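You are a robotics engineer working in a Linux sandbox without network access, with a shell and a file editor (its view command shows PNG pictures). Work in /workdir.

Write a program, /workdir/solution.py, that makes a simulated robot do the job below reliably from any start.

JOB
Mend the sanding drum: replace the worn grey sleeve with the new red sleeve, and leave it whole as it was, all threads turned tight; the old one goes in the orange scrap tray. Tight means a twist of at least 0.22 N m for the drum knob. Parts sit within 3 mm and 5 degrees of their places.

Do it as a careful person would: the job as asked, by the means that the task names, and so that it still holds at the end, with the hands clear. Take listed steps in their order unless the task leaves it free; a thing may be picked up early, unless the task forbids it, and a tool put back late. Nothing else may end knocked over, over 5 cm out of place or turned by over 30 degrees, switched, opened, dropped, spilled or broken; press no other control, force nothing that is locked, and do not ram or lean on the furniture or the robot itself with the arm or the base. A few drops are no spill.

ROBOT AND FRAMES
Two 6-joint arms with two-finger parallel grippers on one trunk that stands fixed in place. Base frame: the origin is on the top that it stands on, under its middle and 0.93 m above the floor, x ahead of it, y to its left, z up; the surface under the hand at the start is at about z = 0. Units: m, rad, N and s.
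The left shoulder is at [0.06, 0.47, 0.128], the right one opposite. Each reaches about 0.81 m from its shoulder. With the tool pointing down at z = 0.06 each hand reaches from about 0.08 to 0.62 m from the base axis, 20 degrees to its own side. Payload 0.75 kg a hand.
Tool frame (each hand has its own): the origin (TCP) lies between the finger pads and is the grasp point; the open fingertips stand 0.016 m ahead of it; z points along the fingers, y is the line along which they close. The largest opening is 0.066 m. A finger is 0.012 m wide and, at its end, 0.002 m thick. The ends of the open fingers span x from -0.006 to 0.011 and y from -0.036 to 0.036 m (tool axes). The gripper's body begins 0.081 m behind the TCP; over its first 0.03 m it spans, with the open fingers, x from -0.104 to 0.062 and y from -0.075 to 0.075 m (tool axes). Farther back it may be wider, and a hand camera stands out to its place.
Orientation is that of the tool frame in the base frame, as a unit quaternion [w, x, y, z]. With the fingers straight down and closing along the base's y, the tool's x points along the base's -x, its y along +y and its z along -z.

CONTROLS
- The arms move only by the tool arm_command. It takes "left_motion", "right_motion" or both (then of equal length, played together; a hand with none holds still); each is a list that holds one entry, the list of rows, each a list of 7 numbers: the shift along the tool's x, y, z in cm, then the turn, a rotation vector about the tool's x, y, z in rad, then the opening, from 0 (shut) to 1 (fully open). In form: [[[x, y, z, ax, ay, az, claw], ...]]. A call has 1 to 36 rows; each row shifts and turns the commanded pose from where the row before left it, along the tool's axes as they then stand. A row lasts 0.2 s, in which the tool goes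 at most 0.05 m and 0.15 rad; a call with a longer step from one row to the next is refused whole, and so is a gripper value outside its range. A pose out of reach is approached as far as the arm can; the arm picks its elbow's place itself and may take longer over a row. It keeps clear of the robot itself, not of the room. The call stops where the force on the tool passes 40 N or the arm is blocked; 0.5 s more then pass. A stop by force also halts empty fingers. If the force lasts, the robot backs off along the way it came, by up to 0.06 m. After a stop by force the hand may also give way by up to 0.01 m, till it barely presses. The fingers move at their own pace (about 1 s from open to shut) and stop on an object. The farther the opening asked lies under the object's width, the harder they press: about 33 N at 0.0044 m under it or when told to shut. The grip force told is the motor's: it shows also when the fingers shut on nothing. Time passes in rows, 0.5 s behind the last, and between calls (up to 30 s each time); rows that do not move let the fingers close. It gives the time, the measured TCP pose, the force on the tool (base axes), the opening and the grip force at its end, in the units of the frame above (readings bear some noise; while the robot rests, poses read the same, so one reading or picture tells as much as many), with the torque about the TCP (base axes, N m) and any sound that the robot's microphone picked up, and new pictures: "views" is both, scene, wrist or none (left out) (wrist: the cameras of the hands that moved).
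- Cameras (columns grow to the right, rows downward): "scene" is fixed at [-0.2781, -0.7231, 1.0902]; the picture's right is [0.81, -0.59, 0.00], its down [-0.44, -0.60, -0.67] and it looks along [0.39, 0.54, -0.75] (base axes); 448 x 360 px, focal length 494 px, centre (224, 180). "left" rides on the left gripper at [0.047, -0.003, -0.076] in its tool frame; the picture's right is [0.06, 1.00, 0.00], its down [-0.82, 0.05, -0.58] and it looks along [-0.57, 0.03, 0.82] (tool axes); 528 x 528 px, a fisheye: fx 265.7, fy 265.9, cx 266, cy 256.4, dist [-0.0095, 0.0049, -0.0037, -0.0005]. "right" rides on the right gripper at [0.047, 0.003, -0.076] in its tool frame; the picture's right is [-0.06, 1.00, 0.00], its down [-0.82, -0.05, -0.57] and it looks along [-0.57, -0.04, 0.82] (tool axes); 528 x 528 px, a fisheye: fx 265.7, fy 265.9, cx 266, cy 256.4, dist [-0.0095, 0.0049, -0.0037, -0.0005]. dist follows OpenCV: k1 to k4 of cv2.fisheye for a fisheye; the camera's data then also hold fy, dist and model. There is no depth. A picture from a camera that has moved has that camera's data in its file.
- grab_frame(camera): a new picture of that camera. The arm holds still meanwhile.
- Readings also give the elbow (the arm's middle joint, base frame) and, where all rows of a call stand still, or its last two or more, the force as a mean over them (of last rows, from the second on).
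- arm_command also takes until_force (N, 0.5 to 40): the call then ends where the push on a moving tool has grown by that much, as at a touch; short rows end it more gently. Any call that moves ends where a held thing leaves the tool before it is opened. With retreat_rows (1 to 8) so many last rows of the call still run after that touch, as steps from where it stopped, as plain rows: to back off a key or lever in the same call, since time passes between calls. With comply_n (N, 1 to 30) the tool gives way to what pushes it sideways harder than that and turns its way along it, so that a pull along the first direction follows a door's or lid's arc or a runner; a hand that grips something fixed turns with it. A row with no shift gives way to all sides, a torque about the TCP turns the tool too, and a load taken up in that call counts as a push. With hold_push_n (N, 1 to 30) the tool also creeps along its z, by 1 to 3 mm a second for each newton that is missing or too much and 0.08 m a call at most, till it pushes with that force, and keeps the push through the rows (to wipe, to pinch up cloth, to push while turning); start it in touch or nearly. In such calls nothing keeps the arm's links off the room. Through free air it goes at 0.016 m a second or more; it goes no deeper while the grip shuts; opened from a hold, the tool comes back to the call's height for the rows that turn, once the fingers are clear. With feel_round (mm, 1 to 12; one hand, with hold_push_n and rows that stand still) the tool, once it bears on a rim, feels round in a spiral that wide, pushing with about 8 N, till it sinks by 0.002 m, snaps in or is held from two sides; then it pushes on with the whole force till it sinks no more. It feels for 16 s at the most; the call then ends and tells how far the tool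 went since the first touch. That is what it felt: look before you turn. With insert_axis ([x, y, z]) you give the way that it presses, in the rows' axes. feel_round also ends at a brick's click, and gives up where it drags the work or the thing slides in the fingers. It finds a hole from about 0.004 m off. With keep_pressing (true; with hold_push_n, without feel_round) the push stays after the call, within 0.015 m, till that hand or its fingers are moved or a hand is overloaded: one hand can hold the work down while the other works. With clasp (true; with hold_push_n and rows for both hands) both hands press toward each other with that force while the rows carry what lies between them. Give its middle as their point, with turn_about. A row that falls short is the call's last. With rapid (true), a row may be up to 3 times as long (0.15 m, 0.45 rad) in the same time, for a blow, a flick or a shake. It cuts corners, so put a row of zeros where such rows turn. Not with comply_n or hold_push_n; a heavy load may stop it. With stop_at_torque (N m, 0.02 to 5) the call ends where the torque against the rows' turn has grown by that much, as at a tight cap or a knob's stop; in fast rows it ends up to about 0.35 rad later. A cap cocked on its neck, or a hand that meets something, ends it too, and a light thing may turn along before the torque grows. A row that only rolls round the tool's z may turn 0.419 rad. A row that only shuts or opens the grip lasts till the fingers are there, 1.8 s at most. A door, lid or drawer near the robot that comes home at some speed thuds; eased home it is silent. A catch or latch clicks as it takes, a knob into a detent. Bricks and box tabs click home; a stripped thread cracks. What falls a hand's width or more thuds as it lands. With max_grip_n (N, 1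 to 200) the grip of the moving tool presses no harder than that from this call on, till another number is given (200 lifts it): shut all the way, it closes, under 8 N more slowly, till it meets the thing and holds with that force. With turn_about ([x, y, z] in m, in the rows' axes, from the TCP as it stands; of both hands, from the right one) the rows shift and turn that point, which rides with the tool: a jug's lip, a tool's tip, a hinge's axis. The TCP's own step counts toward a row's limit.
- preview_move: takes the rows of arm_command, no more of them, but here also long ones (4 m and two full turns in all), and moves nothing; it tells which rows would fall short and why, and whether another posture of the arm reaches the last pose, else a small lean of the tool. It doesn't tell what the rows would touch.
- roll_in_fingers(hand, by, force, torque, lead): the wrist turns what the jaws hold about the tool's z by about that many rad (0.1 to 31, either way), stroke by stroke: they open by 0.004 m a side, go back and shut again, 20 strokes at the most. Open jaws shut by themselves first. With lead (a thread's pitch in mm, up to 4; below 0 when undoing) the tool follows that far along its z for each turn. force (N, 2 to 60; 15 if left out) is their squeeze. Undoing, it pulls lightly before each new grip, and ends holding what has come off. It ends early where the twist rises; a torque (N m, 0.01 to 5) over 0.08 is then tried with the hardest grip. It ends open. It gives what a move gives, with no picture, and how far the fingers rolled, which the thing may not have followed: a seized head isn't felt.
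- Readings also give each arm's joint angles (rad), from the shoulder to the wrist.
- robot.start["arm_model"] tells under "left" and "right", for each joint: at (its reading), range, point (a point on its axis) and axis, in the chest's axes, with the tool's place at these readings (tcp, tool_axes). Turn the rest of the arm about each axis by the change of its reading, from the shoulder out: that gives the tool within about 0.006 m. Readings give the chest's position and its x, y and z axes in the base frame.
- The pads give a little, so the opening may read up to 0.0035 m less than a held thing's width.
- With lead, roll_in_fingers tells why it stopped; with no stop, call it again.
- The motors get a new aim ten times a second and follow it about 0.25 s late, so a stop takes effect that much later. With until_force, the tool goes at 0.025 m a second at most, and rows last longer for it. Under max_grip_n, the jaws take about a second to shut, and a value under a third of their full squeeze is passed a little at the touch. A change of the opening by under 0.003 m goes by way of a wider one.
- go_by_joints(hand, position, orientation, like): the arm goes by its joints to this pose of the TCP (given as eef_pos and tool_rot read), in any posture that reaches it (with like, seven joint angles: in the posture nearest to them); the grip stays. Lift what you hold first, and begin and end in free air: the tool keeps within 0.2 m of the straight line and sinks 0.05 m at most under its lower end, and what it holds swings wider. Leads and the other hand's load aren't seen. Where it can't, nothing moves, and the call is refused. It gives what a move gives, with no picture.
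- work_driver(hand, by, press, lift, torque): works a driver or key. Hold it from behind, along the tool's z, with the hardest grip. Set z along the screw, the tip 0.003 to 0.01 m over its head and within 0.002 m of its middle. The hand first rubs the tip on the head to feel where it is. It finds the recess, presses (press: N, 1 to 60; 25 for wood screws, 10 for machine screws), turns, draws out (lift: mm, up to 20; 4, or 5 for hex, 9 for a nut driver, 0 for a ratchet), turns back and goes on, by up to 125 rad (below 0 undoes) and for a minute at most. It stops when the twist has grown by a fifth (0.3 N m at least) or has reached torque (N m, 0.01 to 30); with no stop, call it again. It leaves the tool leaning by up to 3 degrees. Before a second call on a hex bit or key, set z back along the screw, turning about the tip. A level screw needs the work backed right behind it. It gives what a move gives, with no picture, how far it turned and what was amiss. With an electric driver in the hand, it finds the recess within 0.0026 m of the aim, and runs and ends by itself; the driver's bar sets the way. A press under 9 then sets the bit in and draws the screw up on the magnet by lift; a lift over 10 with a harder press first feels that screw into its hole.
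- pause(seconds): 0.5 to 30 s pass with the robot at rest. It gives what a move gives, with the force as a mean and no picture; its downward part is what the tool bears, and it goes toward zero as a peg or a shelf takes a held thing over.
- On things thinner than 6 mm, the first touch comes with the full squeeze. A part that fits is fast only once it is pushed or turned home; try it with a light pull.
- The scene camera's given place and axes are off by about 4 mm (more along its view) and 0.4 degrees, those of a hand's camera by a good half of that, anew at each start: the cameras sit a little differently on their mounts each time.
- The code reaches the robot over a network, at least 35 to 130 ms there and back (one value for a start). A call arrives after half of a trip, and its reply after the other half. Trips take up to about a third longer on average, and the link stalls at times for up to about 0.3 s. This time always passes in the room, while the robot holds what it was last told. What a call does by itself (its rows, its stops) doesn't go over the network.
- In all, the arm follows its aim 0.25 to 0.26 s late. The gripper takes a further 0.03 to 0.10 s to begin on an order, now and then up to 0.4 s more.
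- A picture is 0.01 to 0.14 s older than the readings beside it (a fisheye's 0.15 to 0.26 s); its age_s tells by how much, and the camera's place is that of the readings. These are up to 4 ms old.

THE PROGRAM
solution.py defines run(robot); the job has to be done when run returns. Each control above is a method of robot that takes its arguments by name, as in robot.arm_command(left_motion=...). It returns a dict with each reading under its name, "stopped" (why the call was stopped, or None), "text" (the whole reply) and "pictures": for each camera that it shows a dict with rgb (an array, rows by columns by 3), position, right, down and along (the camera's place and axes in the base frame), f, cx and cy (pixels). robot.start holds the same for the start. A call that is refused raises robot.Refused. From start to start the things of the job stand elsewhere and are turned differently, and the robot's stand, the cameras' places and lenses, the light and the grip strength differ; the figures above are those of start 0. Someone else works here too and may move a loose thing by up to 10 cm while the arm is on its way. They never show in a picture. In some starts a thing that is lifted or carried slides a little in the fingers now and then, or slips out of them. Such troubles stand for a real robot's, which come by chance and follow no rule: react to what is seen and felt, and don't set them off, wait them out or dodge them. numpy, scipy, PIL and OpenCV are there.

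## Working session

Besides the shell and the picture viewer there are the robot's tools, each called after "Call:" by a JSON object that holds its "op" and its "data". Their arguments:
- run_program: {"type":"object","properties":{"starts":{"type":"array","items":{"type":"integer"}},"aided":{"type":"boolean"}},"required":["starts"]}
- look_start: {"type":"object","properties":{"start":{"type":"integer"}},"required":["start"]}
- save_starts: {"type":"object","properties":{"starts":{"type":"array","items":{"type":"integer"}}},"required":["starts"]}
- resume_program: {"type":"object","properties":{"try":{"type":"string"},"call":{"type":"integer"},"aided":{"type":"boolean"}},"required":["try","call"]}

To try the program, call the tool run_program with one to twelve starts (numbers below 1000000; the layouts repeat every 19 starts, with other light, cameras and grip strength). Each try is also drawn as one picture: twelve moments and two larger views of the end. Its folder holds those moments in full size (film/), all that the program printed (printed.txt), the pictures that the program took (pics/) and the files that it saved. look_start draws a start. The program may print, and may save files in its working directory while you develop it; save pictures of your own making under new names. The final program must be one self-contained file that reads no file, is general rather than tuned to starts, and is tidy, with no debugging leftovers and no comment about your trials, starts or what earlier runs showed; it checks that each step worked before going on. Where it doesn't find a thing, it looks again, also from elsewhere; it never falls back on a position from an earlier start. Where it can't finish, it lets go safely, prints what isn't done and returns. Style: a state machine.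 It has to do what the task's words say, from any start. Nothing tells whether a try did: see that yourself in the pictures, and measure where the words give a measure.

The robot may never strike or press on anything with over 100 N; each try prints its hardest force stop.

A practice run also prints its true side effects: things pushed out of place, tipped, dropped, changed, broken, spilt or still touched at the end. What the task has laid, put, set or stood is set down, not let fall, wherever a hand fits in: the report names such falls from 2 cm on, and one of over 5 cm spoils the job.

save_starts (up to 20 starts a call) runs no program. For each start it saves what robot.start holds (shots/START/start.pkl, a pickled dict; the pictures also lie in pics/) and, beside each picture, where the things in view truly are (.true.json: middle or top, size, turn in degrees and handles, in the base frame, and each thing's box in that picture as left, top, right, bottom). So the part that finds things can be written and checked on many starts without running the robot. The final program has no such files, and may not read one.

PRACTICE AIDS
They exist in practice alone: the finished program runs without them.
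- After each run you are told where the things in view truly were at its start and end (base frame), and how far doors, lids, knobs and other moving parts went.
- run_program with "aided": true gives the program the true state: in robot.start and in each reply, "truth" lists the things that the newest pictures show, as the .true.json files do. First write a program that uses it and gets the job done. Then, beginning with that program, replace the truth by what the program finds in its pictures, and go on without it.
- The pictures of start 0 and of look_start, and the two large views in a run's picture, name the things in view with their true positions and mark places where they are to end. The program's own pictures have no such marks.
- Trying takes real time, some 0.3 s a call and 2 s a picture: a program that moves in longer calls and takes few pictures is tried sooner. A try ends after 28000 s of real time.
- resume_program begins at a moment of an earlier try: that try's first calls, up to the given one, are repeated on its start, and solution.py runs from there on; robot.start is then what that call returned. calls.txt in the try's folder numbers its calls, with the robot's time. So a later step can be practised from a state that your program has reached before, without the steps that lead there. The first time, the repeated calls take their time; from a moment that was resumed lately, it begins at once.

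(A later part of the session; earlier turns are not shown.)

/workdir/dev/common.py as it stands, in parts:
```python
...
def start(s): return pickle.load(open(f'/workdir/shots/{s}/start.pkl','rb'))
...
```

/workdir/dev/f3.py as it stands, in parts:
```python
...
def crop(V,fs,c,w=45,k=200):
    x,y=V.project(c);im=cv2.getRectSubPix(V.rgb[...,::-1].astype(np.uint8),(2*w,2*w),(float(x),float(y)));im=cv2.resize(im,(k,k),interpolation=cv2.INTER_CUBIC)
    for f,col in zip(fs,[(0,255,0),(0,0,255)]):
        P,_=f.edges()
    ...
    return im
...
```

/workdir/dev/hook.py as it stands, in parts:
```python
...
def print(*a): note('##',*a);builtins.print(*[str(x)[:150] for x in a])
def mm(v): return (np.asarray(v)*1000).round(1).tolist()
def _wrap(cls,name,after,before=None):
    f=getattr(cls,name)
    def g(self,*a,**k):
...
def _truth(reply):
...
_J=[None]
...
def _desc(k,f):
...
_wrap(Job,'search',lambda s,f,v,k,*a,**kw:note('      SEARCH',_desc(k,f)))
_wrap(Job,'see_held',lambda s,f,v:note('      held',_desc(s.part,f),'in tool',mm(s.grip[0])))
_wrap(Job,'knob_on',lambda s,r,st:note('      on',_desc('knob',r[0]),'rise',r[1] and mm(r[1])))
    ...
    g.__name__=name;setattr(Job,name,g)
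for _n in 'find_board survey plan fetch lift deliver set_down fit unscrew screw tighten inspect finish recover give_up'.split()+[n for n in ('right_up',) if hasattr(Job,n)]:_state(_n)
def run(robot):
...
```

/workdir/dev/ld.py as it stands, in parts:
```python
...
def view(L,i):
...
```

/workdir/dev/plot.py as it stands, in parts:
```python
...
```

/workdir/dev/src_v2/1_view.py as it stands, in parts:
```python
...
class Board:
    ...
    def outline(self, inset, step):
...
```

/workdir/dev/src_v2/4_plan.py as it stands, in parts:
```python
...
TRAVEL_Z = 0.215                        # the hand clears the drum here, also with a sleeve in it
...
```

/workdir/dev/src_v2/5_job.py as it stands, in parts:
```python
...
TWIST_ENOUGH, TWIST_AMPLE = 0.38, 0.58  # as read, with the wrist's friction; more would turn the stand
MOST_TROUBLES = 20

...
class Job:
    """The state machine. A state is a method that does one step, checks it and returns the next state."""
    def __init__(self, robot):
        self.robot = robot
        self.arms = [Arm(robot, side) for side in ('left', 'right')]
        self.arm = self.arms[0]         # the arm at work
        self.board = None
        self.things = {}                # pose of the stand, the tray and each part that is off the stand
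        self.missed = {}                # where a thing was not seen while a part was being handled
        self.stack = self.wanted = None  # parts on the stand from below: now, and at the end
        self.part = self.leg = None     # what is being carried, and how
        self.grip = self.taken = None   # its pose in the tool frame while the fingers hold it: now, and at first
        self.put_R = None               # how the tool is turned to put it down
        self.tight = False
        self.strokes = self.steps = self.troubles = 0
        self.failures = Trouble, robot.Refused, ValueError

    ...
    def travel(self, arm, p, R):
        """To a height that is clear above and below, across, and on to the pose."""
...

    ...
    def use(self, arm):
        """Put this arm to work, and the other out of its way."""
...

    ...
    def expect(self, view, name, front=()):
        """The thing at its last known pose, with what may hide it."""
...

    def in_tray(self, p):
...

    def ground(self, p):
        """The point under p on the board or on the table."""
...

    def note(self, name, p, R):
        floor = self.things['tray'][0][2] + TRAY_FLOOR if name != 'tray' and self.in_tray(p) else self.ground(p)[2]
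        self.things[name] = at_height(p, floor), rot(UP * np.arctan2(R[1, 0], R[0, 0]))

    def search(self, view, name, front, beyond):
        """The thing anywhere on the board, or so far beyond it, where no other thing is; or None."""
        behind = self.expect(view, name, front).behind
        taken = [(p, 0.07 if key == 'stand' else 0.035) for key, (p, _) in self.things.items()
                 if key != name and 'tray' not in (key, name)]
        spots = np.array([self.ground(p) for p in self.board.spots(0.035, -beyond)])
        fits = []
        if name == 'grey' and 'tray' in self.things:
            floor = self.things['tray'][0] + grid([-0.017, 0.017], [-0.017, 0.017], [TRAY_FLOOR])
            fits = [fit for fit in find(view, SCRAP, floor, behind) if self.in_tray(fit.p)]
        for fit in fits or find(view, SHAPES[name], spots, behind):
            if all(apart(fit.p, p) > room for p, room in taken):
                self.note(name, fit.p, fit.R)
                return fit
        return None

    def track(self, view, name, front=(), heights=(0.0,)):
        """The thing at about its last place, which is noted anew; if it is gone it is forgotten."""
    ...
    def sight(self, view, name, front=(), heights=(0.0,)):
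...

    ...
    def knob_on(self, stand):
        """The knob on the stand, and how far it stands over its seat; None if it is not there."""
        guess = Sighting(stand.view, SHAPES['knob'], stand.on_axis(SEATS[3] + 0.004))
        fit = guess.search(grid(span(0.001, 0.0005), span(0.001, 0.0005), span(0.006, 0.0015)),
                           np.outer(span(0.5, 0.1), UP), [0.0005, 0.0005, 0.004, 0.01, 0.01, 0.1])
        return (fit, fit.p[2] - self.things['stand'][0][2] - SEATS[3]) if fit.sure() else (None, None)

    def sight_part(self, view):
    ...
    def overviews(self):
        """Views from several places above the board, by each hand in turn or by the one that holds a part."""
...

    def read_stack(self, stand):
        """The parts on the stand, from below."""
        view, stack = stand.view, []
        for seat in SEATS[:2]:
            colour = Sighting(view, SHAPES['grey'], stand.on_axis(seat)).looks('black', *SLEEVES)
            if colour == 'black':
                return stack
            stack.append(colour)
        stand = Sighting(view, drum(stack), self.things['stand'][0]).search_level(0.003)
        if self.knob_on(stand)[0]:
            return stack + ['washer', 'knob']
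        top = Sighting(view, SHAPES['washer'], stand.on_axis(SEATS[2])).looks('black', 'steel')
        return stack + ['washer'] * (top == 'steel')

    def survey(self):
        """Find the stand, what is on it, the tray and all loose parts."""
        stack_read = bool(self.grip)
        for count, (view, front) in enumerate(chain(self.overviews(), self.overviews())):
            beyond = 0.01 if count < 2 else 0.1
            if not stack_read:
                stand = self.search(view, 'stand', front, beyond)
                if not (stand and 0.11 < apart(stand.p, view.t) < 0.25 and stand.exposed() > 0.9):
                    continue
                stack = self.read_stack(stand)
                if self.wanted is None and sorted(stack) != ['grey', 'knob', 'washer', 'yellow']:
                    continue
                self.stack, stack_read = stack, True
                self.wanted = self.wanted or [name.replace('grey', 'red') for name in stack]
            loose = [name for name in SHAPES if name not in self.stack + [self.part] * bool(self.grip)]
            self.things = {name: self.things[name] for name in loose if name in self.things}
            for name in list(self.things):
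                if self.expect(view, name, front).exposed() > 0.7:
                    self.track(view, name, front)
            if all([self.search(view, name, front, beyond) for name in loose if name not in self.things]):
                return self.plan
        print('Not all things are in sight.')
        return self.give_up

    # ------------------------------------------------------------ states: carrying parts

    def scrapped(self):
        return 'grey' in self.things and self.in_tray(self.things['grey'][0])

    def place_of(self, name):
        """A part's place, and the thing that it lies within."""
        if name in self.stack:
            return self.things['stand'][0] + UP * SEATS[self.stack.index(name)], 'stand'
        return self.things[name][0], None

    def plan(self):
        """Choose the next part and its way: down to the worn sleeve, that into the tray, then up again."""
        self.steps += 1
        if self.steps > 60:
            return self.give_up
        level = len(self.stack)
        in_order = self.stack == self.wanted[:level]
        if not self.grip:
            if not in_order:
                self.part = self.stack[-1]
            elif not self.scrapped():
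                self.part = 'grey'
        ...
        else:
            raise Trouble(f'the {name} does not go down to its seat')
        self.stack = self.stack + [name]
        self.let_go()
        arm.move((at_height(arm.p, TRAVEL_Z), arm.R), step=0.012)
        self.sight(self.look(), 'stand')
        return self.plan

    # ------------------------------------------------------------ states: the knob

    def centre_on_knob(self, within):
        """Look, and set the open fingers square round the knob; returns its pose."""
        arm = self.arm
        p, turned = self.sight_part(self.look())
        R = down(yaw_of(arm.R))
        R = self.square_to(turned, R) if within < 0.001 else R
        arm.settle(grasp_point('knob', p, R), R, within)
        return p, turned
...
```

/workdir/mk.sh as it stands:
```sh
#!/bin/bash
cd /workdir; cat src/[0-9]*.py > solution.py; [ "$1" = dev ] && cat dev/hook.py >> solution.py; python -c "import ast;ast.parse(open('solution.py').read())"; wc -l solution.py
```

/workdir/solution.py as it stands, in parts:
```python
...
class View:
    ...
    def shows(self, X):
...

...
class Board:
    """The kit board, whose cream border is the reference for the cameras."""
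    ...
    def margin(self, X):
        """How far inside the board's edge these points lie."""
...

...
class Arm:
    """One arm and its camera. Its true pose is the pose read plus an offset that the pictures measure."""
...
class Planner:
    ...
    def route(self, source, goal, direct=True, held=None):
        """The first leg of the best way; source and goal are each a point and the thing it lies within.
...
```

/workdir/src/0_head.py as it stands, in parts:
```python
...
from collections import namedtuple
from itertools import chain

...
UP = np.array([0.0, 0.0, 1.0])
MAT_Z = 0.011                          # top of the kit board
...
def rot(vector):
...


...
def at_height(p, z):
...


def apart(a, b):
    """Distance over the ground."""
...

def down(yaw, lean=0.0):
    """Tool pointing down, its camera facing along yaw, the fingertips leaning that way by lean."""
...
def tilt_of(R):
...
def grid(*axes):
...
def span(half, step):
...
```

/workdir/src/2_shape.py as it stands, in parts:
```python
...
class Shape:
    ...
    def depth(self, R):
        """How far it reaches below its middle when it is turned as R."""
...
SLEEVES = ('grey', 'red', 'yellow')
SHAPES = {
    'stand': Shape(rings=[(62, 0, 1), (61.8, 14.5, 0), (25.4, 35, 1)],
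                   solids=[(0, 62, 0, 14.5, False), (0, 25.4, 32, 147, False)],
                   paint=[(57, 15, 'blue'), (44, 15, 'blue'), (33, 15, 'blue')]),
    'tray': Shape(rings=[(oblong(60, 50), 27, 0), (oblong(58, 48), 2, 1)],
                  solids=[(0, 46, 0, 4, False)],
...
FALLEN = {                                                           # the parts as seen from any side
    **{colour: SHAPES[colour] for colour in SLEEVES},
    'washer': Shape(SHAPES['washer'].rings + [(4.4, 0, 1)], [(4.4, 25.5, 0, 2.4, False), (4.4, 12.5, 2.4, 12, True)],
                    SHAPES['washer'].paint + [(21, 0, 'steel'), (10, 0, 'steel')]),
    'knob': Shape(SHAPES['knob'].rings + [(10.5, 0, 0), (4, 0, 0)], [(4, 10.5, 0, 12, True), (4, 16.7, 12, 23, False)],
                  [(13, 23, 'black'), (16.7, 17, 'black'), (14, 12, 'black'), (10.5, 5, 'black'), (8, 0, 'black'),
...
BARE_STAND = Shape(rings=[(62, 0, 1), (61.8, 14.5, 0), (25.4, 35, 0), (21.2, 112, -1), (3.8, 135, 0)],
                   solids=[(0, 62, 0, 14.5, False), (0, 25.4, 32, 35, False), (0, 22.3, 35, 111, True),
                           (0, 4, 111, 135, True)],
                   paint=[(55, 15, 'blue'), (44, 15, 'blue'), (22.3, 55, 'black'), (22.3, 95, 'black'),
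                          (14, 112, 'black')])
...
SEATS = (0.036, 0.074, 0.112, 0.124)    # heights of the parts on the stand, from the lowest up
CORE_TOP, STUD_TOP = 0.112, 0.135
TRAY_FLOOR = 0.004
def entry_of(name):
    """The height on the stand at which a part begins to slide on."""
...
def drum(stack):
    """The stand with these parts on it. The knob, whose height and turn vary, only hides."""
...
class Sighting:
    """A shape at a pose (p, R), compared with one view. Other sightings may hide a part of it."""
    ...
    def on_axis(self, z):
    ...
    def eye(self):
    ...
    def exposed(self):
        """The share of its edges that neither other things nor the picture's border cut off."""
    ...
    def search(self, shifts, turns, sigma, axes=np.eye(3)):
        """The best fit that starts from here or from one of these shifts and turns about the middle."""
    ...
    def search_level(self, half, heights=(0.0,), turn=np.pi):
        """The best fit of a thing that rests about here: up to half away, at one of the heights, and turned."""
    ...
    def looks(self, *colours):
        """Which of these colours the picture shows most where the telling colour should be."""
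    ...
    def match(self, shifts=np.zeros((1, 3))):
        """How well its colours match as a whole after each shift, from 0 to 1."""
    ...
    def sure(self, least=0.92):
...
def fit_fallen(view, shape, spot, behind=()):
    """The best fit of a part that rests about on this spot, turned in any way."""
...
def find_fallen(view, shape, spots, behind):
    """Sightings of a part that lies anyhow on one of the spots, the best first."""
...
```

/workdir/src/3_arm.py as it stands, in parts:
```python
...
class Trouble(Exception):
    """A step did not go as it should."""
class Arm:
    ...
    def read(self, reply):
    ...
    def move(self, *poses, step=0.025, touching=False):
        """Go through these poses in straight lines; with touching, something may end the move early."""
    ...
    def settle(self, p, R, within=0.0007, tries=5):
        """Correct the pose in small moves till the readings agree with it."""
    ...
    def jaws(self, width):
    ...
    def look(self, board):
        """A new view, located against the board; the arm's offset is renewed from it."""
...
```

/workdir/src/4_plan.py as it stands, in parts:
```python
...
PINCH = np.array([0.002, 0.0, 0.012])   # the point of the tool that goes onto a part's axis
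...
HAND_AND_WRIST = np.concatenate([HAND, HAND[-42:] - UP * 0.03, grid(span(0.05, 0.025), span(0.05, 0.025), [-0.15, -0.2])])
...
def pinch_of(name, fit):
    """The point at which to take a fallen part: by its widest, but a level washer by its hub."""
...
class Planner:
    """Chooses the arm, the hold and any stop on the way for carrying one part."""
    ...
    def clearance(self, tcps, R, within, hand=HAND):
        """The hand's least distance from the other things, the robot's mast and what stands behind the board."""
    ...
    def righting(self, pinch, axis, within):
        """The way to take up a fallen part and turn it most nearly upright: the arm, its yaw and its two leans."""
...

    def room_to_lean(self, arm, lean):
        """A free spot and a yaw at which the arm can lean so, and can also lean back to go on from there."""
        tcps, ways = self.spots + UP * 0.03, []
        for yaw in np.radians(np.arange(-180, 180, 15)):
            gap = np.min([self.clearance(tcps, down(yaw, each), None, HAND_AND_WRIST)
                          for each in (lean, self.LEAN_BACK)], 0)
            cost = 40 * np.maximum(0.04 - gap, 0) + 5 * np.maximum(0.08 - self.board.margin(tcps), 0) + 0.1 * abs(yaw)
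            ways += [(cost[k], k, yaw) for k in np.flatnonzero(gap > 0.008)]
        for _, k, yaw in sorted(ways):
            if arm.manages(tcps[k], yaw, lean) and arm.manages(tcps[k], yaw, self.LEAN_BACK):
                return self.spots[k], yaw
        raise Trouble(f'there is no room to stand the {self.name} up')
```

```bash
cd /workdir/dev; cat > f5.py <<'E'
from ld import *
from multiprocessing import Pool
R=pickle.load(open('stackviews.pkl','rb'))
R=[r for k,r in enumerate(R) if r[2]['tag']=='survey' and (len(r[4])<4 or k%3==0) or r[2]['tag']=='deliver' and k%2]
def one(r):
    d,i,v,st,ts=r;V,_=view({'views':[v]},0)
    stand=Sighting(V,SHAPES['stand'],st).search_level(.006)
    if not(stand.exposed()>.9 and stand.sure(1.15)):return None
    J=Job.__new__(Job);J.things={'stand':(at_height(stand.p,MAT_Z),np.eye(3))}
    a=J.read_stack(stand);o=[]
    for n,seat in zip(a[:3],SEATS):
        f=Sighting(V,SHAPES[n],stand.on_axis(seat)).search_level(.002)
        o.append(f'{n} a{f.agree:.2f} m{f.match()[0]:.2f} x{f.exposed():.2f}')
    fs=[Sighting(V,drum(a[:k]),stand.p).search_level(.003) for k in range(len(a)+1)]
    return d,i,v['tag'],ts,a,o,[round(float(f.agree),2) for f in fs]
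if __name__=='__main__':
    out=[o for o in Pool(2).map(one,R) if o];pickle.dump(out,open('f5.pkl','wb'))
    print(len(out),sum(o[3]!=o[4] for o in out))
    for o in out:
        if o[3]!=o[4]:print('BAD',*o[:5],o[5][-1:],o[6])
    for n in range(5):
        g=[o for o in out if o[3]==o[4] and len(o[3])==n]
        print(n,len(g),'drum agree pct',np.percentile([o[6][-1] for o in g],[0,5,50]),'gain',n and np.percentile([o[6][-1]-o[6][-2] for o in g],[0,5,50]))
        if 0<n<4:print('   top agree',np.percentile([float(o[5][-1].split()[1][1:]) for o in g],[0,5,50]),'match',np.percentile([float(o[5][-1].split()[2][1:]) for o in g],[0,5,50]))
E
time python f5.py
```

```text
223 25
BAD 021_start13 0 survey ['grey', 'yellow', 'washer', 'knob'] ['grey', 'yellow', 'washer'] ['washer a0.75 m0.40 x0.33'] [0.78, 0.76, 0.87, 0.87]
BAD 021_start3 44 survey ['grey'] ['grey', 'grey'] ['grey a0.45 m0.06 x1.00'] [0.79, 0.81, 0.61]
BAD 021_start3 94 survey ['red'] ['red', 'grey'] ['grey a0.48 m0.16 x1.00'] [0.69, 0.69, 0.65]
BAD 021_start3 95 survey ['red'] ['red', 'yellow'] ['yellow a0.48 m0.19 x1.00'] [0.68, 0.73, 0.58]
BAD 021_start3 96 survey ['red'] ['red', 'grey'] ['grey a0.46 m0.14 x0.45'] [0.74, 0.67, 0.59]
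BAD 021_start3 98 survey ['red'] ['red', 'yellow'] ['yellow a0.49 m0.26 x1.00'] [0.82, 0.77, 0.62]
BAD 021_start3 104 survey ['red'] ['red', 'grey'] ['grey a0.42 m0.13 x1.00'] [0.65, 0.63, 0.55]
BAD 021_start3 109 survey ['red'] ['red', 'yellow'] ['yellow a0.45 m0.28 x1.00'] [0.81, 0.79, 0.59]
BAD 021_start7 23 survey ['grey', 'yellow'] ['grey', 'yellow', 'washer'] ['washer a0.50 m0.52 x1.00'] [0.6, 0.62, 0.64, 0.6]
BAD 021_start8 32 survey ['grey'] ['grey', 'yellow'] ['yellow a0.53 m0.25 x1.00'] [0.66, 0.66, 0.56]
BAD 021_start8 33 survey ['grey'] ['grey', 'grey'] ['grey a0.57 m0.10 x0.70'] [0.79, 0.66, 0.59]
BAD 021_start8 36 survey ['grey'] ['grey', 'yellow'] ['yellow a0.53 m0.25 x1.00'] [0.69, 0.64, 0.62]
BAD 021_start8 37 survey ['grey'] ['grey', 'grey'] ['grey a0.55 m0.05 x0.70'] [0.75, 0.61, 0.57]
BAD 021_start8 41 survey ['grey'] ['grey', 'yellow'] ['yellow a0.54 m0.25 x1.00'] [0.67, 0.66, 0.57]
BAD 021_start8 42 survey ['grey'] ['grey', 'grey'] ['grey a0.60 m0.06 x0.70'] [0.73, 0.66, 0.59]
BAD 021_start8 43 survey ['grey'] ['grey', 'grey'] ['grey a0.53 m0.09 x1.00'] [0.61, 0.61, 0.59]
BAD 021_start8 44 survey ['grey'] ['grey', 'grey'] ['grey a0.54 m0.22 x1.00'] [0.6, 0.58, 0.56]
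BAD 021_start8 49 survey ['grey'] ['grey', 'yellow'] ['yellow a0.43 m0.21 x1.00'] [0.66, 0.63, 0.5]
BAD 021_start8 50 survey ['grey'] ['grey', 'yellow'] ['yellow a0.51 m0.26 x1.00'] [0.68, 0.67, 0.53]
BAD 021_start8 55 survey ['grey'] ['grey', 'grey'] ['grey a0.46 m0.20 x1.00'] [0.6, 0.59, 0.54]
BAD 021_start8 58 survey ['grey'] ['grey', 'yellow'] ['yellow a0.42 m0.21 x1.00'] [0.65, 0.62, 0.54]
BAD 023_start3010 2 survey ['grey', 'yellow', 'washer', 'knob'] ['grey', 'yellow'] ['yellow a0.78 m0.10 x0.73'] [0.74, 0.72, 0.78]
BAD 024_start3013 29 deliver ['grey', 'yellow'] ['grey', 'yellow', 'washer', 'knob'] ['washer a0.61 m0.14 x1.00'] [0.68, 0.64, 0.78, 0.73, 0.7]
BAD 025_start3008 0 survey ['grey', 'yellow', 'washer', 'knob'] ['grey', 'yellow', 'washer'] ['washer a0.83 m0.72 x0.38'] [0.72, 0.73, 0.8, 0.84]
BAD 026_start3024 3 survey ['grey', 'yellow', 'washer', 'knob'] ['grey', 'yellow', 'washer'] ['washer a0.55 m0.49 x1.00'] [0.61, 0.62, 0.69, 0.76]
0 22 drum agree pct [0.72   0.7405 0.81  ] gain 0
1 22 drum agree pct [0.61   0.6315 0.75  ] gain [-0.14  -0.079 -0.01 ]
   top agree [0.49 0.49 0.56] match [0.12   0.1205 0.16  ]
2 34 drum agree pct [0.63   0.6665 0.79  ] gain [0.02   0.0465 0.105 ]
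   top agree [0.6   0.633 0.745] match [0.     0.2265 0.29  ]
3 88 drum agree pct [0.72   0.7335 0.81  ] gain [0.     0.0235 0.09  ]
   top agree [0.73   0.7435 0.82  ] match [0.43  0.54  0.735]
4 32 drum agree pct [0.77  0.79  0.855] gain [0.03 0.05 0.09]
real	3m0.374s
user	5m42.792s
sys	0m5.210s
```

```bash
cd /workdir; grep -c "def manages" src/3_arm.py; grep -c "def room_to_lean" src/4_plan.py; grep -c "right_up" src/5_job.py; diff <(cat src/5_job.py) dev/src_v2/5_job.py | head -5
python - <<'E'
p='src/5_job.py';s=open(p).read()
assert 'right_up' not in s
def rep(a,b):
    global s
    assert s.count(a)==1,(s.count(a),a)
    s=s.replace(a,b)
rep("""        self.put_R = None               # how the tool is turned to put it down
""","""        self.put_R = None               # how the tool is turned to put it down
        self.fallen = None              # sighting of a part that has to be stood up
""")
rep("""    def note(self, name, p, R):
        floor = self.things['tray'][0][2] + TRAY_FLOOR if name != 'tray' and self.in_tray(p) else self.ground(p)[2]
        self.things[name] = at_height(p, floor), rot(UP * np.arctan2(R[1, 0], R[0, 0]))
""","""    def floor(self, p):
        \"\"\"The point under p in the tray or on the ground.\"\"\"
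        return at_height(p, self.things['tray'][0][2] + TRAY_FLOOR) if self.in_tray(p) else self.ground(p)

    def note(self, name, p, R):
        self.things[name] = self.ground(p) if name == 'tray' else self.floor(p), rot(UP * np.arctan2(R[1, 0], R[0, 0]))
""")
rep("""            if all(apart(fit.p, p) > room for p, room in taken):
                self.note(name, fit.p, fit.R)
                return fit
        return None
""","""            if all(apart(fit.p, p) > room for p, room in taken) and not (name == 'washer' and upside_down(fit)):
                self.note(name, fit.p, fit.R)
                return fit
        return None

    def search_fallen(self, view, name, least):
        \"\"\"The part where it has toppled over or has come to rest on the stand; or None.\"\"\"
        stand = self.things['stand'][0]
        spots = np.array([self.floor(p) for p in self.board.spots(0.008, -0.1)])
        spots[apart(spots, stand) < 0.062, 2] += 0.015
        free = np.all([apart(spots, p) > 0.035 for key, (p, _) in self.things.items() if key != 'tray'], 0)
        top = stand + grid(span(0.016, 0.008), span(0.016, 0.008), [entry_of(name) - 0.023])
        for fit in find_fallen(view, FALLEN[name], np.vstack([spots[free], top]), self.expect(view, name).behind):
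            way = apart(fit.middle, stand)
            standing = way > 0.075 and tilt_of(fit.R) < 0.2
            threaded = name == 'knob' and 'washer' in self.stack and way < 0.012 and abs(fit.R[2, 2]) > 0.96
            if fit.agree > least:
                return None if standing or threaded else fit
        return None
""")
a=s.index("    def read_stack(self, stand):");b=s.index("    # ------------------------------------------------------------ states: carrying parts")
s=s[:a]+'''    def read_stack(self, view):
        """The parts on the stand, from below: each must show its colour and help to explain the outline."""
        stack, stand = [], Sighting(view, BARE_STAND, self.things['stand'][0]).search_level(0.003)
        for seat in SEATS[:3]:
            shape, colours = (SHAPES['grey'], SLEEVES) if seat < CORE_TOP else (SHAPES['washer'], ['steel'])
            name = Sighting(view, shape, stand.on_axis(seat)).looks('black', *colours).replace('steel', 'washer')
            if len(stack) == 2 and self.knob_on(stand)[0]:
                return stack + ['washer', 'knob']
            if name == 'black' or name in stack:
                break
            higher = Sighting(view, drum(stack + [name]), self.things['stand'][0]).search_level(0.003)
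            if stack and higher.agree < stand.agree - 0.01:
                break
            stack, stand = stack + [name], higher
        return stack

    def read_stand(self, view, beyond):
        """Find the stand and note what is on it; returns whether this view shows that well."""
        stand = self.search(view, 'stand', [], beyond)
        if not (stand and 0.11 < apart(stand.p, view.t) < 0.25 and stand.exposed() > 0.9):
            return False
        stack = self.read_stack(view)
        if self.steps == 0 and sorted(stack) != ['grey', 'knob', 'washer', 'yellow']:
            return False
        self.stack, self.wanted = stack, self.wanted or [name.replace('grey', 'red') for name in stack]
        return True

    def survey(self):
        """Find the stand, what is on it, the tray and all loose parts."""
        stack_read = bool(self.grip)
        for count, (view, front) in enumerate(chain(self.overviews(), self.overviews())):
            beyond = 0.01 if count < 2 else 0.1
            stack_read |= not self.grip and self.read_stand(view, beyond)
            if not stack_read:
                continue
            loose = [name for name in SHAPES if name not in self.stack + [self.part] * bool(self.grip)]
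            self.things = {name: self.things[name] for name in loose if name in self.things}
            for name in list(self.things):
                if self.expect(view, name, front).exposed() > 0.7:
                    self.track(view, name, front)
            lost = [name for name in loose if name not in self.things and not self.search(view, name, front, beyond)]
            if not lost:
                return self.plan
            if not self.grip and set(lost) <= set(FALLEN) and (lost == [self.part] or count > 5):
                self.fallen = self.search_fallen(view, lost[0], 0.88 - 0.012 * count)
                if self.fallen:
                    self.part = lost[0]
                    return self.right_up
        print('Not all things are in sight.')
        return self.give_up

'''+s[b:]
rep("""        return self.things[name][0], None
""","""        return self.things[name][0], 'tray' if self.in_tray(self.things[name][0]) else None
""")
rep("""    # ------------------------------------------------------------ states: the knob
""","""    # ------------------------------------------------------------ states: a part that has fallen

    def take_fallen(self, yaw, lean):
        \"\"\"Come down on the fallen part with the hand leaning, looking again on the way, and shut the fingers.\"\"\"
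        arm, name, fit, R = self.arm, self.part, self.fallen, down(yaw, lean)
        goal = pinch_of(name, fit) - R @ PINCH
        arm.jaws(arm.WIDEST)
        self.travel(arm, at_height(goal, TRAVEL_Z), down(yaw))
        arm.move((at_height(goal, TRAVEL_Z), R))
        for over, reach in ((0.07, 0.016), (0.035, 0.006)):
            arm.move((goal + UP * over, R), step=0.012)
            view = self.look()
            guess = Sighting(view, fit.shape, fit.p, fit.R, self.expect(view, name).behind)
            fit = guess.search(grid(*[span(reach, 0.0015)] * 3), np.zeros((1, 3)), np.repeat([0.003, 0.1], 3))
            if fit.agree < 0.5:
                raise Trouble(f'the {name} does not lie where it seemed to')
            goal = pinch_of(name, fit) - R @ PINCH
        arm.settle(goal + UP * 0.03, R, within=0.002, tries=3)
        for _ in range(2):
            arm.move((goal, R), step=0.005, touching=True)
        arm.jaws(0)
        if arm.opening < 0.01:
            raise Trouble(f'the fingers have missed the {name}')
        return (fit.middle - arm.p) @ arm.R * [1, 0, 1], arm.R.T @ fit.R

    def right_up(self):
        \"\"\"Take up the fallen part and set it on a free spot, turned as far upright as the hand can lean.\"\"\"
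        self.steps += 1
        if self.steps > MOST_STEPS:
            return self.give_up
        planner = Planner(self.arms, self.board, self.things, self.part)
        pinch = pinch_of(self.part, self.fallen)
        arm, yaw, lean, last_lean = planner.righting(pinch, self.fallen.R[:, 2], self.in_tray(pinch) and 'tray')
        spot, last_yaw = planner.room_to_lean(arm, last_lean)
        self.use(arm)
        middle, turned = self.take_fallen(yaw, lean)
        arm.move((at_height(arm.p, TRAVEL_Z), arm.R), (at_height(arm.p, TRAVEL_Z), down(yaw)), step=0.008)
        R = down(last_yaw, last_lean)
        p = spot + UP * self.fallen.shape.depth(R @ turned) - R @ middle
        high = at_height(p, TRAVEL_Z)
        arm.move((high, down(last_yaw)), (high, R), (p + UP * 0.04, R), step=0.012)
        self.look()
        arm.settle(p + UP * 0.01, R, within=0.003, tries=2)
        arm.move((p, R), step=0.003, touching=True)
        arm.jaws(arm.WIDEST)
        arm.move((high, R), (high, down(last_yaw)), step=0.012)
        return self.survey

    # ------------------------------------------------------------ states: the knob
""")
rep("if self.steps > 60:","if self.steps > MOST_STEPS:")
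rep("MOST_TROUBLES = 20","MOST_STEPS, MOST_TROUBLES = 60, 20")
open(p,'w').write(s)
p='src/2_shape.py';s=open(p).read()
s+='''

def upside_down(washer):
    """Whether what was taken for a standing washer is better explained as one that lies on its hub."""
    other = fit_fallen(washer.view, FALLEN['washer'], washer.p, washer.behind)
    return other.R[2, 2] < 0 and other.agree > washer.agree
'''
open(p,'w').write(s)
p='dev/hook.py';s=open(p).read()
s=s.replace("_wrap(Job,'see_held'","""_wrap(Job,'search_fallen',lambda s,f,v,k,l:note('      FALLEN',f'least {l:.2f}',_desc(k,f),f and np.degrees(np.arctan2(f.R[1,2],f.R[0,2])).round()))
_wrap(Planner,'righting',lambda s,r,*a:note('      righting',r[0].side,np.degrees(r[1:]).round()))
_wrap(Planner,'room_to_lean',lambda s,r,*a:note('      room',mm(r[0]),round(np.degrees(r[1]))))
_wrap(Job,'take_fallen',lambda s,r,*a:note('      taken',mm(r[0]),r[1][:,2].round(2),'q',s.arm.q))
_wrap(Job,'see_held'""")
open(p,'w').write(s)
E
./mk.sh dev; cd dev; cat > f6.py <<'E'
from ld import *
from multiprocessing import Pool
R=pickle.load(open('stackviews.pkl','rb'))
R=[r for k,r in enumerate(R) if r[2]['tag']=='survey' or r[2]['tag']=='deliver' and k%2]
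def one(r):
    d,i,v,st,ts=r;V,_=view({'views':[v]},0)
    stand=Sighting(V,SHAPES['stand'],st).search_level(.006)
    if not(stand.exposed()>.9 and stand.sure(1.15)):return None
    J=Job.__new__(Job);J.things={'stand':(at_height(stand.p,MAT_Z),np.eye(3))}
    return d,i,v['tag'],ts,J.read_stack(V)
if __name__=='__main__':
    out=[o for o in Pool(2).map(one,R) if o]
    print(len(out),sum(o[3]!=o[4] for o in out))
    for o in out:
        if o[3]!=o[4]:print('BAD',*o)
E
time python f6.py
```

```text
1
1
0
1809 solution.py
305 22
BAD 021_start0 19 survey ['grey', 'yellow', 'washer'] ['grey']
BAD 021_start0 24 survey ['grey', 'yellow', 'washer'] ['grey']
BAD 021_start13 0 survey ['grey', 'yellow', 'washer', 'knob'] ['grey', 'yellow', 'washer']
BAD 021_start18 20 survey ['grey', 'yellow', 'washer'] ['grey']
BAD 021_start18 24 survey ['grey', 'yellow', 'washer'] ['grey']
BAD 021_start18 29 survey ['grey', 'yellow', 'washer'] ['grey']
BAD 021_start2 25 survey ['grey', 'yellow', 'washer'] ['grey']
BAD 021_start3 3 survey ['grey', 'yellow', 'washer', 'knob'] ['grey', 'yellow', 'washer']
BAD 021_start4 29 survey ['grey', 'yellow', 'washer'] ['grey']
BAD 021_start8 2 survey ['grey', 'yellow', 'washer', 'knob'] ['grey', 'yellow']
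BAD 023_start3005 3 survey ['grey', 'yellow', 'washer', 'knob'] ['grey', 'yellow', 'washer']
BAD 023_start3008 0 survey ['grey', 'yellow', 'washer', 'knob'] ['grey', 'yellow', 'washer']
BAD 023_start3010 2 survey ['grey', 'yellow', 'washer', 'knob'] ['grey', 'yellow']
BAD 024_start3013 29 deliver ['grey', 'yellow'] ['grey', 'yellow', 'washer', 'knob']
BAD 024_start3015 0 survey ['grey', 'yellow', 'washer', 'knob'] ['grey', 'yellow', 'washer']
BAD 025_start3005 3 survey ['grey', 'yellow', 'washer', 'knob'] ['grey', 'yellow', 'washer']
BAD 025_start3008 0 survey ['grey', 'yellow', 'washer', 'knob'] ['grey', 'yellow', 'washer']
BAD 026_start3024 3 survey ['grey', 'yellow', 'washer', 'knob'] ['grey', 'yellow', 'washer']
BAD 026_start3027 0 survey ['grey', 'yellow', 'washer', 'knob'] ['grey', 'yellow', 'washer']
BAD 026_start3029 2 survey ['grey', 'yellow', 'washer', 'knob'] ['grey', 'yellow']
BAD 026_start3033 3 survey ['grey', 'yellow', 'washer', 'knob'] ['grey', 'yellow', 'washer']
BAD 026_start3034 0 survey ['grey', 'yellow', 'washer', 'knob'] ['grey', 'yellow', 'washer']
real	2m40.588s
user	5m3.830s
sys	0m8.103s
```

```bash
cd /workdir; python - <<'E'
p='src/5_job.py';s=open(p).read()
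a=s.index("    def read_stack(self, view):");b=s.index("    def read_stand(self")
s=s[:a]+'''    def read_stack(self, stand):
        """The parts on the stand, from below: each shows its colour, and the top one adds to the outline."""
        def fit(stack):
            return Sighting(stand.view, drum(stack), self.things['stand'][0]).search_level(0.003)

        def colour(name, seat, *colours):
            return Sighting(stand.view, SHAPES[name], stand.on_axis(seat)).looks('black', *colours)

        stack = list(takewhile('black'.__ne__, [colour('grey', seat, *SLEEVES) for seat in SEATS[:2]]))
        if len(stack) == 2:
            if self.knob_on(fit(stack + ['washer', 'knob']))[0]:
                return stack + ['washer', 'knob']
            stand = fit(stack)
            stack += ['washer'] * (colour('washer', SEATS[2], 'steel') == 'steel')
        while len(stack) > 1 and fit(stack).agree < fit(stack[:-1]).agree - 0.01:
            stack.pop()
        return stack

'''+s[b:]
s=s.replace("self.read_stack(view)","self.read_stack(stand)")
s=s.replace("takewhile('black'.__ne__, [colour('grey', seat, *SLEEVES) for seat in SEATS[:2]])","takewhile(lambda name: name in SLEEVES, [colour('grey', seat, *SLEEVES) for seat in SEATS[:2]])")
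open(p,'w').write(s)
p='src/0_head.py';s=open(p).read()
s=s.replace("import chain","import chain, takewhile");open(p,'w').write(s)
E
cd dev; sed -i 's/J.read_stack(V)/J.read_stack(stand)/' f6.py; time python f6.py
```

```text
305 15
BAD 021_start13 0 survey ['grey', 'yellow', 'washer', 'knob'] ['grey', 'yellow', 'washer']
BAD 021_start3 3 survey ['grey', 'yellow', 'washer', 'knob'] ['grey', 'yellow', 'washer']
BAD 021_start8 2 survey ['grey', 'yellow', 'washer', 'knob'] ['grey', 'yellow']
BAD 023_start3005 3 survey ['grey', 'yellow', 'washer', 'knob'] ['grey', 'yellow', 'washer']
BAD 023_start3008 0 survey ['grey', 'yellow', 'washer', 'knob'] ['grey', 'yellow', 'washer']
BAD 023_start3010 2 survey ['grey', 'yellow', 'washer', 'knob'] ['grey', 'yellow']
BAD 024_start3013 29 deliver ['grey', 'yellow'] ['grey', 'yellow', 'washer', 'knob']
BAD 024_start3015 0 survey ['grey', 'yellow', 'washer', 'knob'] ['grey', 'yellow', 'washer']
BAD 025_start3005 3 survey ['grey', 'yellow', 'washer', 'knob'] ['grey', 'yellow', 'washer']
BAD 025_start3008 0 survey ['grey', 'yellow', 'washer', 'knob'] ['grey', 'yellow', 'washer']
BAD 026_start3024 3 survey ['grey', 'yellow', 'washer', 'knob'] ['grey', 'yellow', 'washer']
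BAD 026_start3027 0 survey ['grey', 'yellow', 'washer', 'knob'] ['grey', 'yellow', 'washer']
BAD 026_start3029 2 survey ['grey', 'yellow', 'washer', 'knob'] ['grey', 'yellow']
BAD 026_start3033 3 survey ['grey', 'yellow', 'washer', 'knob'] ['grey', 'yellow', 'washer']
BAD 026_start3034 0 survey ['grey', 'yellow', 'washer', 'knob'] ['grey', 'yellow', 'washer']
real	3m17.138s
user	6m16.903s
sys	0m9.428s
```

```bash
cd /workdir/dev; cat > f7.py <<'E'
from f3 import *
R=pickle.load(open('stackviews.pkl','rb'))
want={('021_start13',0),('021_start3',3),('021_start8',2),('023_start3005',3),('023_start3008',0),('023_start3010',2),('024_start3015',0),('026_start3024',3),('026_start3027',0),('026_start3029',2),('026_start3033',3),('026_start3034',0)}
rows=[]
for d,i,v,st,ts in R:
    if (d,i) not in want:continue
    V,_=view({'views':[v]},0);s0=Sighting(V,SHAPES['stand'],st).search_level(.006)
    stand=Sighting(V,drum(ts),at_height(s0.p,MAT_Z)).search_level(.003)
    g=Sighting(V,SHAPES['knob'],stand.on_axis(SEATS[3]+.004))
    f=g.search(grid(span(0.001, 0.0005), span(0.001, 0.0005), span(0.006, 0.0015)),np.outer(span(0.5, 0.1), UP), [0.0005, 0.0005, 0.004, 0.01, 0.01, 0.1])
    print(d,i,round(f.agree,2),f.colours(),round(f.exposed(),2));rows.append(crop(V,[f],f.middle,60,250))
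cv2.imwrite('z.png',sheet(rows,6))
E
python f7.py
```

```text
021_start13 0 0.78 {} 0.21
021_start3 3 0.98 {np.str_('black'): array([0.253], dtype=float32), np.str_('brass'): array([0.0393], dtype=float32)} 0.87
021_start8 2 0.0 {} 0.16
023_start3005 3 0.96 {np.str_('black'): array([0.2505], dtype=float32), np.str_('brass'): array([0.0681], dtype=float32)} 0.8
023_start3008 0 0.0 {} 0.08
023_start3010 2 0.83 {} 0.22
024_start3015 0 0.83 {} 0.21
026_start3024 3 0.95 {np.str_('black'): array([0.2694], dtype=float32), np.str_('brass'): array([0.045], dtype=float32)} 0.89
026_start3027 0 0.0 {} 0.16
026_start3029 2 0.0 {} 0.16
026_start3033 3 0.93 {np.str_('black'): array([0.3086], dtype=float32), np.str_('brass'): array([0.0473], dtype=float32)} 0.78
026_start3034 0 0.0 {} 0.01
```

View /workdir/dev/z.png

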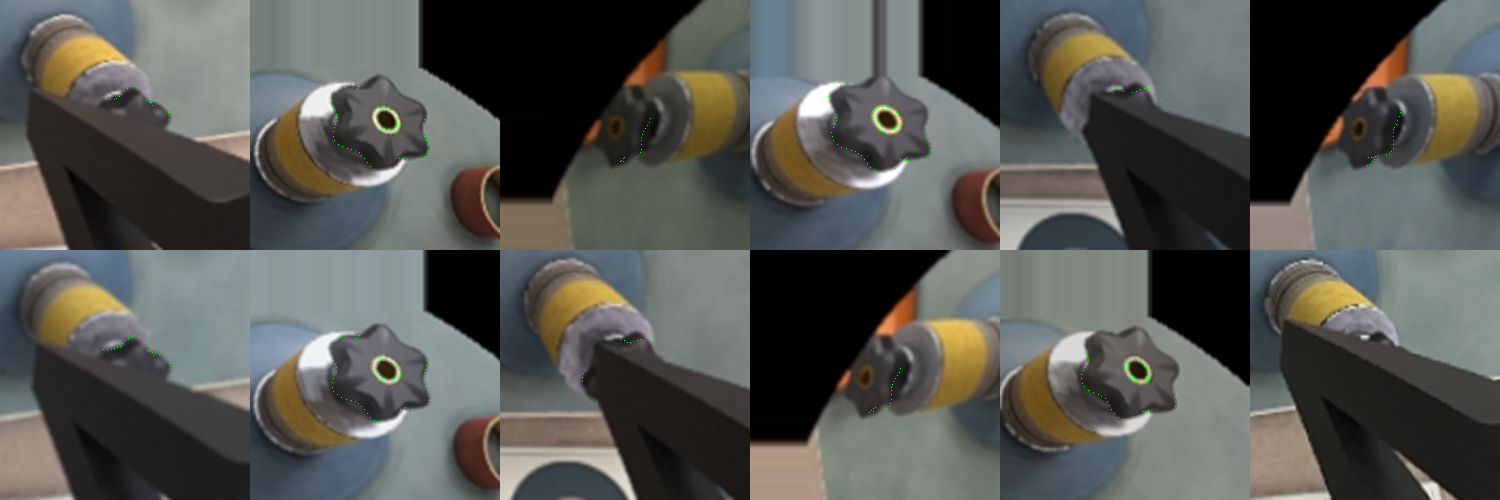

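```bash
cd /workdir; python - <<'E'
p='src/5_job.py';s=open(p).read()
def rep(a,b):
    global s
    assert s.count(a)==1,(s.count(a),a)
    s=s.replace(a,b)
rep("""        return (fit, fit.p[2] - self.things['stand'][0][2] - SEATS[3]) if fit.sure() else (None, None)
""","""        there = fit.sure() or fit.agree > 0.9 and fit.exposed() > 0.7
        return (fit, fit.p[2] - self.things['stand'][0][2] - SEATS[3]) if there else (None, None)
""")
rep("""        if not (stand and 0.11 < apart(stand.p, view.t) < 0.25 and stand.exposed() > 0.9):
            return False
""","""        if not (stand and 0.11 < apart(stand.p, view.t) < 0.25 and stand.exposed() > 0.9
                and view.shows(stand.on_axis(SEATS[3] + SHAPES['knob'].height))):
            return False
""")
open(p,'w').write(s)
E
cat > dev/drop2.py <<'E'

# ---- repeated drop test
_send=Arm.send;_dropped={};_rng=[None]
PLAN=dict(knob=3,washer=3,yellow=2,grey=0,red=0);STOP_AT='grey'
def send(self,rows,**o):
    J=_J[0]
    if _rng[0] is None:_rng[0]=np.random.default_rng(int(abs(J.robot.start['left_eef_pos'][0]*1e4)+abs(J.robot.start['right_eef_pos'][1]*1e6)))
    if J and getattr(J,'tag','')=='deliver' and J.grip and self is J.arm and len(rows)>8 and _dropped.get(J.part,0)<PLAN[J.part]:
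        _dropped[J.part]=_dropped.get(J.part,0)+1
        k=int(_rng[0].integers(1,len(rows)-2));a=max(0,k-3)
        if a:_send(self,rows[:a])
        m=[[*map(float,r),0. if i+a<k else 1.] for i,r in enumerate(rows[a:k+3])]
        self.read(self.robot.arm_command(**{self.side+'_motion':[m]}));self.aim=self.q
        _send(self,[np.zeros(6)]*8);note('## DROP',J.part,k,len(rows),mm(self.p))
        r=self.robot.grab_frame(camera='scene');g=J.grip;J.grip=None;_truth(r);J.grip=g
        t=_T[J.part];note('## LANDED',t['centre'],t['tilt'],'stand',_T['stand']['centre'],'tray',_T['tray']['centre'])
        return 'the held thing left the tool'
    return _send(self,rows,**o)
Arm.send=send
MOST_TROUBLES=40;MOST_STEPS=90
_plan=Job.plan
def plan(self):
    nxt=_plan(self)
    if self.part==STOP_AT:note('## test ends');return self.give_up
    p=self.part
    if PLAN.get(p) and not self.grip:
        for q in ('knob','washer','yellow'):
            if q in self.things and _dropped.get(q,0)<PLAN[q]:
                self.part=q;pl=Planner(self.arms,self.board,self.things,q);far=self.board.p*[1,-1,1]+[0,-np.sign(self.things[q][0][1])*.2,0]
                self.leg=pl.route(self.place_of(q),(far,None),False);self.use(self.leg.arm);return self.fetch
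    return nxt
plan.__name__='plan';Job.plan=plan
E
./mk.sh dev; cat dev/drop2.py >> solution.py; cd dev; python - <<'E'
from ld import *
class Rb: start=start(0)
arms=[Arm(Rb,s) for s in('left','right')]
B=Board(.3,0,np.radians(-90));things={'stand':(np.array([.33,-.05,.011]),np.eye(3)),'tray':(np.array([.27,-.22,.011]),np.eye(3)),'red':(np.array([.25,.15,.011]),np.eye(3))}
rng=np.random.default_rng(0)
for name,tilt,h in(('knob',180,.02),('knob',56,.03),('knob',90,.03),('washer',162,.023),('yellow',90,.037)):
    P=Planner(arms,B,things,name);res=[];t0=time.time()
    for k in range(14):
        while True:
            p=np.array([rng.uniform(.16,.46),rng.uniform(-.3,.3),h])
            if all(apart(p,things[n][0])>r for n,r in(('stand',.085),('tray',.09),('red',.055))):break
        a=rot(UP*rng.uniform(0,6.3))@rot([0,np.radians(tilt),0])@UP
        try:
            arm,yaw,l0,l1=P.righting(p,a,None);b=down(yaw,l1)@down(yaw,l0).T@a
            try:sp,y1=P.room_to_lean(arm,l1);r=''
            except Trouble:r='NOROOM'
            res.append(f'{np.degrees(l0):.0f}>{np.degrees(l1):.0f}={np.degrees(np.arccos(abs(b[2]) if name=="yellow" else b[2])):.0f}{r}')
        except Trouble as e:res.append(f'NO{p[:2].round(2)}')
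    print(name,tilt,f'{(time.time()-t0)/14:.1f}s',*res)
E
```

```text
1813 solution.py
knob 180 0.7s -30>57=93NOROOM -37>57=85 -37>57=85 -37>57=85 -37>57=85NOROOM -37>57=85 -37>57=85NOROOM -37>57=85 -37>57=85 -37>57=85 -37>57=85 -37>57=85 -37>57=85 -37>57=85
knob 56 0.7s 30>-26=0 30>-26=0 22>-34=0 22>-34=0 22>-34=0 30>-25=12 -22>34=0 0>56=0 0>56=0 22>57=21NOROOM 22>57=21 7>57=13 -30>26=0 -22>34=0
knob 90 0.8s 37>-37=21 -37>53=0 15>57=48NOROOM -30>57=3NOROOM -37>53=15 -37>53=0 -37>53=0 -30>57=3 7>57=40 -37>53=0 -30>57=15NOROOM -7>57=29NOROOM -37>53=0 -30>57=3NOROOM
washer 162 0.6s -37>57=77NOROOM -37>57=73NOROOM -37>57=68 -37>57=67 -37>57=70 -37>57=67 -37>57=73 -37>57=67 -37>57=68 -30>57=77NOROOM -37>57=67 -37>57=67 -37>57=67 -37>57=68
yellow 90 1.0s -37>53=0 -37>53=15 -37>53=0 -30>57=3NOROOM -37>53=45 -30>57=3 -37>53=30 -37>53=0 -37>53=0 -37>53=0 30>-37=23 -30>57=3NOROOM -37>53=0 -37>53=0
```

```bash
cd /workdir/dev; python - <<'E'
from ld import *
class Rb: start=start(0)
arms=[Arm(Rb,s) for s in('left','right')]
for A in arms[:1]:
  for lean in(1.0,-.65):
    print(A.side,lean,' '.join(f'{y:4d}' for y in range(-180,180,15)))
    for r in np.arange(.25,.66,.05):
        b=-A.sign*1.0;p=at_height(A.shoulder+r*np.array([np.cos(b),np.sin(b),0]),.04)
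        print(f'r {r:.2f}  ',' '.join('   #' if A.manages(p,b+np.radians(y),lean) else '   .' for y in range(-180,180,15)))
E
```

```text
left 1.0 -180 -165 -150 -135 -120 -105  -90  -75  -60  -45  -30  -15    0   15   30   45   60   75   90  105  120  135  150  165
r 0.25      .    .    .    .    #    #    #    #    #    .    .    .    .    .    .    .    #    #    #    #    #    .    .    .
r 0.30      .    .    .    .    #    #    #    #    #    #    .    .    .    .    .    #    #    #    #    #    #    .    .    .
r 0.35      .    .    .    .    #    #    #    #    #    .    .    .    .    .    .    .    #    #    #    #    #    .    .    .
r 0.40      .    .    .    .    .    #    #    #    #    .    .    .    .    .    .    .    #    #    #    #    .    .    .    .
r 0.45      .    .    .    .    .    #    #    #    #    .    .    .    .    .    .    .    #    #    #    #    .    .    .    .
r 0.50      .    .    .    .    .    .    #    #    #    #    .    .    .    .    .    #    #    #    #    .    .    .    .    .
r 0.55      .    .    .    .    .    .    .    #    #    #    .    .    .    .    .    #    #    #    .    .    .    .    .    .
r 0.60      .    .    .    .    .    .    .    .    #    #    .    .    .    .    .    #    #    .    .    .    .    .    .    .
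r 0.65      .    .    .    .    .    .    .    .    .    #    #    .    .    .    #    #    .    .    .    .    .    .    .    .
left -0.65 -180 -165 -150 -135 -120 -105  -90  -75  -60  -45  -30  -15    0   15   30   45   60   75   90  105  120  135  150  165
r 0.25      .    .    .    .    #    #    #    #    #    #    #    #    #    #    #    #    #    #    #    #    #    .    .    .
r 0.30      .    .    #    #    #    #    #    #    #    #    #    #    #    #    #    #    #    #    #    #    #    #    #    .
r 0.35      .    .    #    #    #    #    #    #    #    #    #    .    .    .    #    #    #    #    #    #    #    #    #    .
r 0.40      .    .    #    #    #    #    #    #    #    #    .    .    .    .    .    #    #    #    #    #    #    #    #    .
r 0.45      .    .    #    #    #    #    #    #    #    .    .    .    .    .    .    .    #    #    #    #    #    #    #    .
r 0.50      .    .    #    #    #    #    #    .    .    .    .    .    .    .    .    .    .    .    #    #    #    #    #    .
r 0.55      .    .    #    #    #    #    .    .    .    .    .    .    .    .    .    .    .    .    .    #    #    #    #    .
r 0.60      .    .    #    #    .    .    .    .    .    .    .    .    .    .    .    .    .    .    .    .    .    #    #    .
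r 0.65      .    .    .    .    .    .    .    .    .    .    .    .    .    .    .    .    .    .    .    .    .    .    .    .
```

```bash
cd /workdir; python - <<'E'
p='src/4_plan.py';s=open(p).read()
a=s.index("    def room_to_lean")
s=s[:a]+'''    def room_to_lean(self, arm, lean):
        """A free spot and a yaw at which the arm can lean so; if it may be, with room for a second turn."""
        tcps = self.spots + UP * 0.03
        for back in (self.LEAN_BACK, lean):
            ways = []
            for yaw in np.radians(np.arange(-180, 180, 15)):
                gap = np.minimum(*[self.clearance(tcps, down(yaw, way), None, HAND_AND_WRIST) for way in (lean, back)])
                cost = 8 * np.maximum(0.04 - gap, 0) + np.maximum(0.08 - self.board.margin(tcps), 0) + 0.02 * abs(yaw)
                ways += [(cost[k], k, yaw) for k in np.flatnonzero(gap > 0.008)]
            for _, k, yaw in sorted(ways):
                if arm.manages(tcps[k], yaw, lean) and any(each.manages(tcps[k], yaw, back) for each in self.arms):
                    return self.spots[k], yaw
        raise Trouble(f'there is no room to stand the {self.name} up')
'''
open(p,'w').write(s)
E
./mk.sh dev; cat dev/drop2.py >> solution.py
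```

```text
1814 solution.py
```

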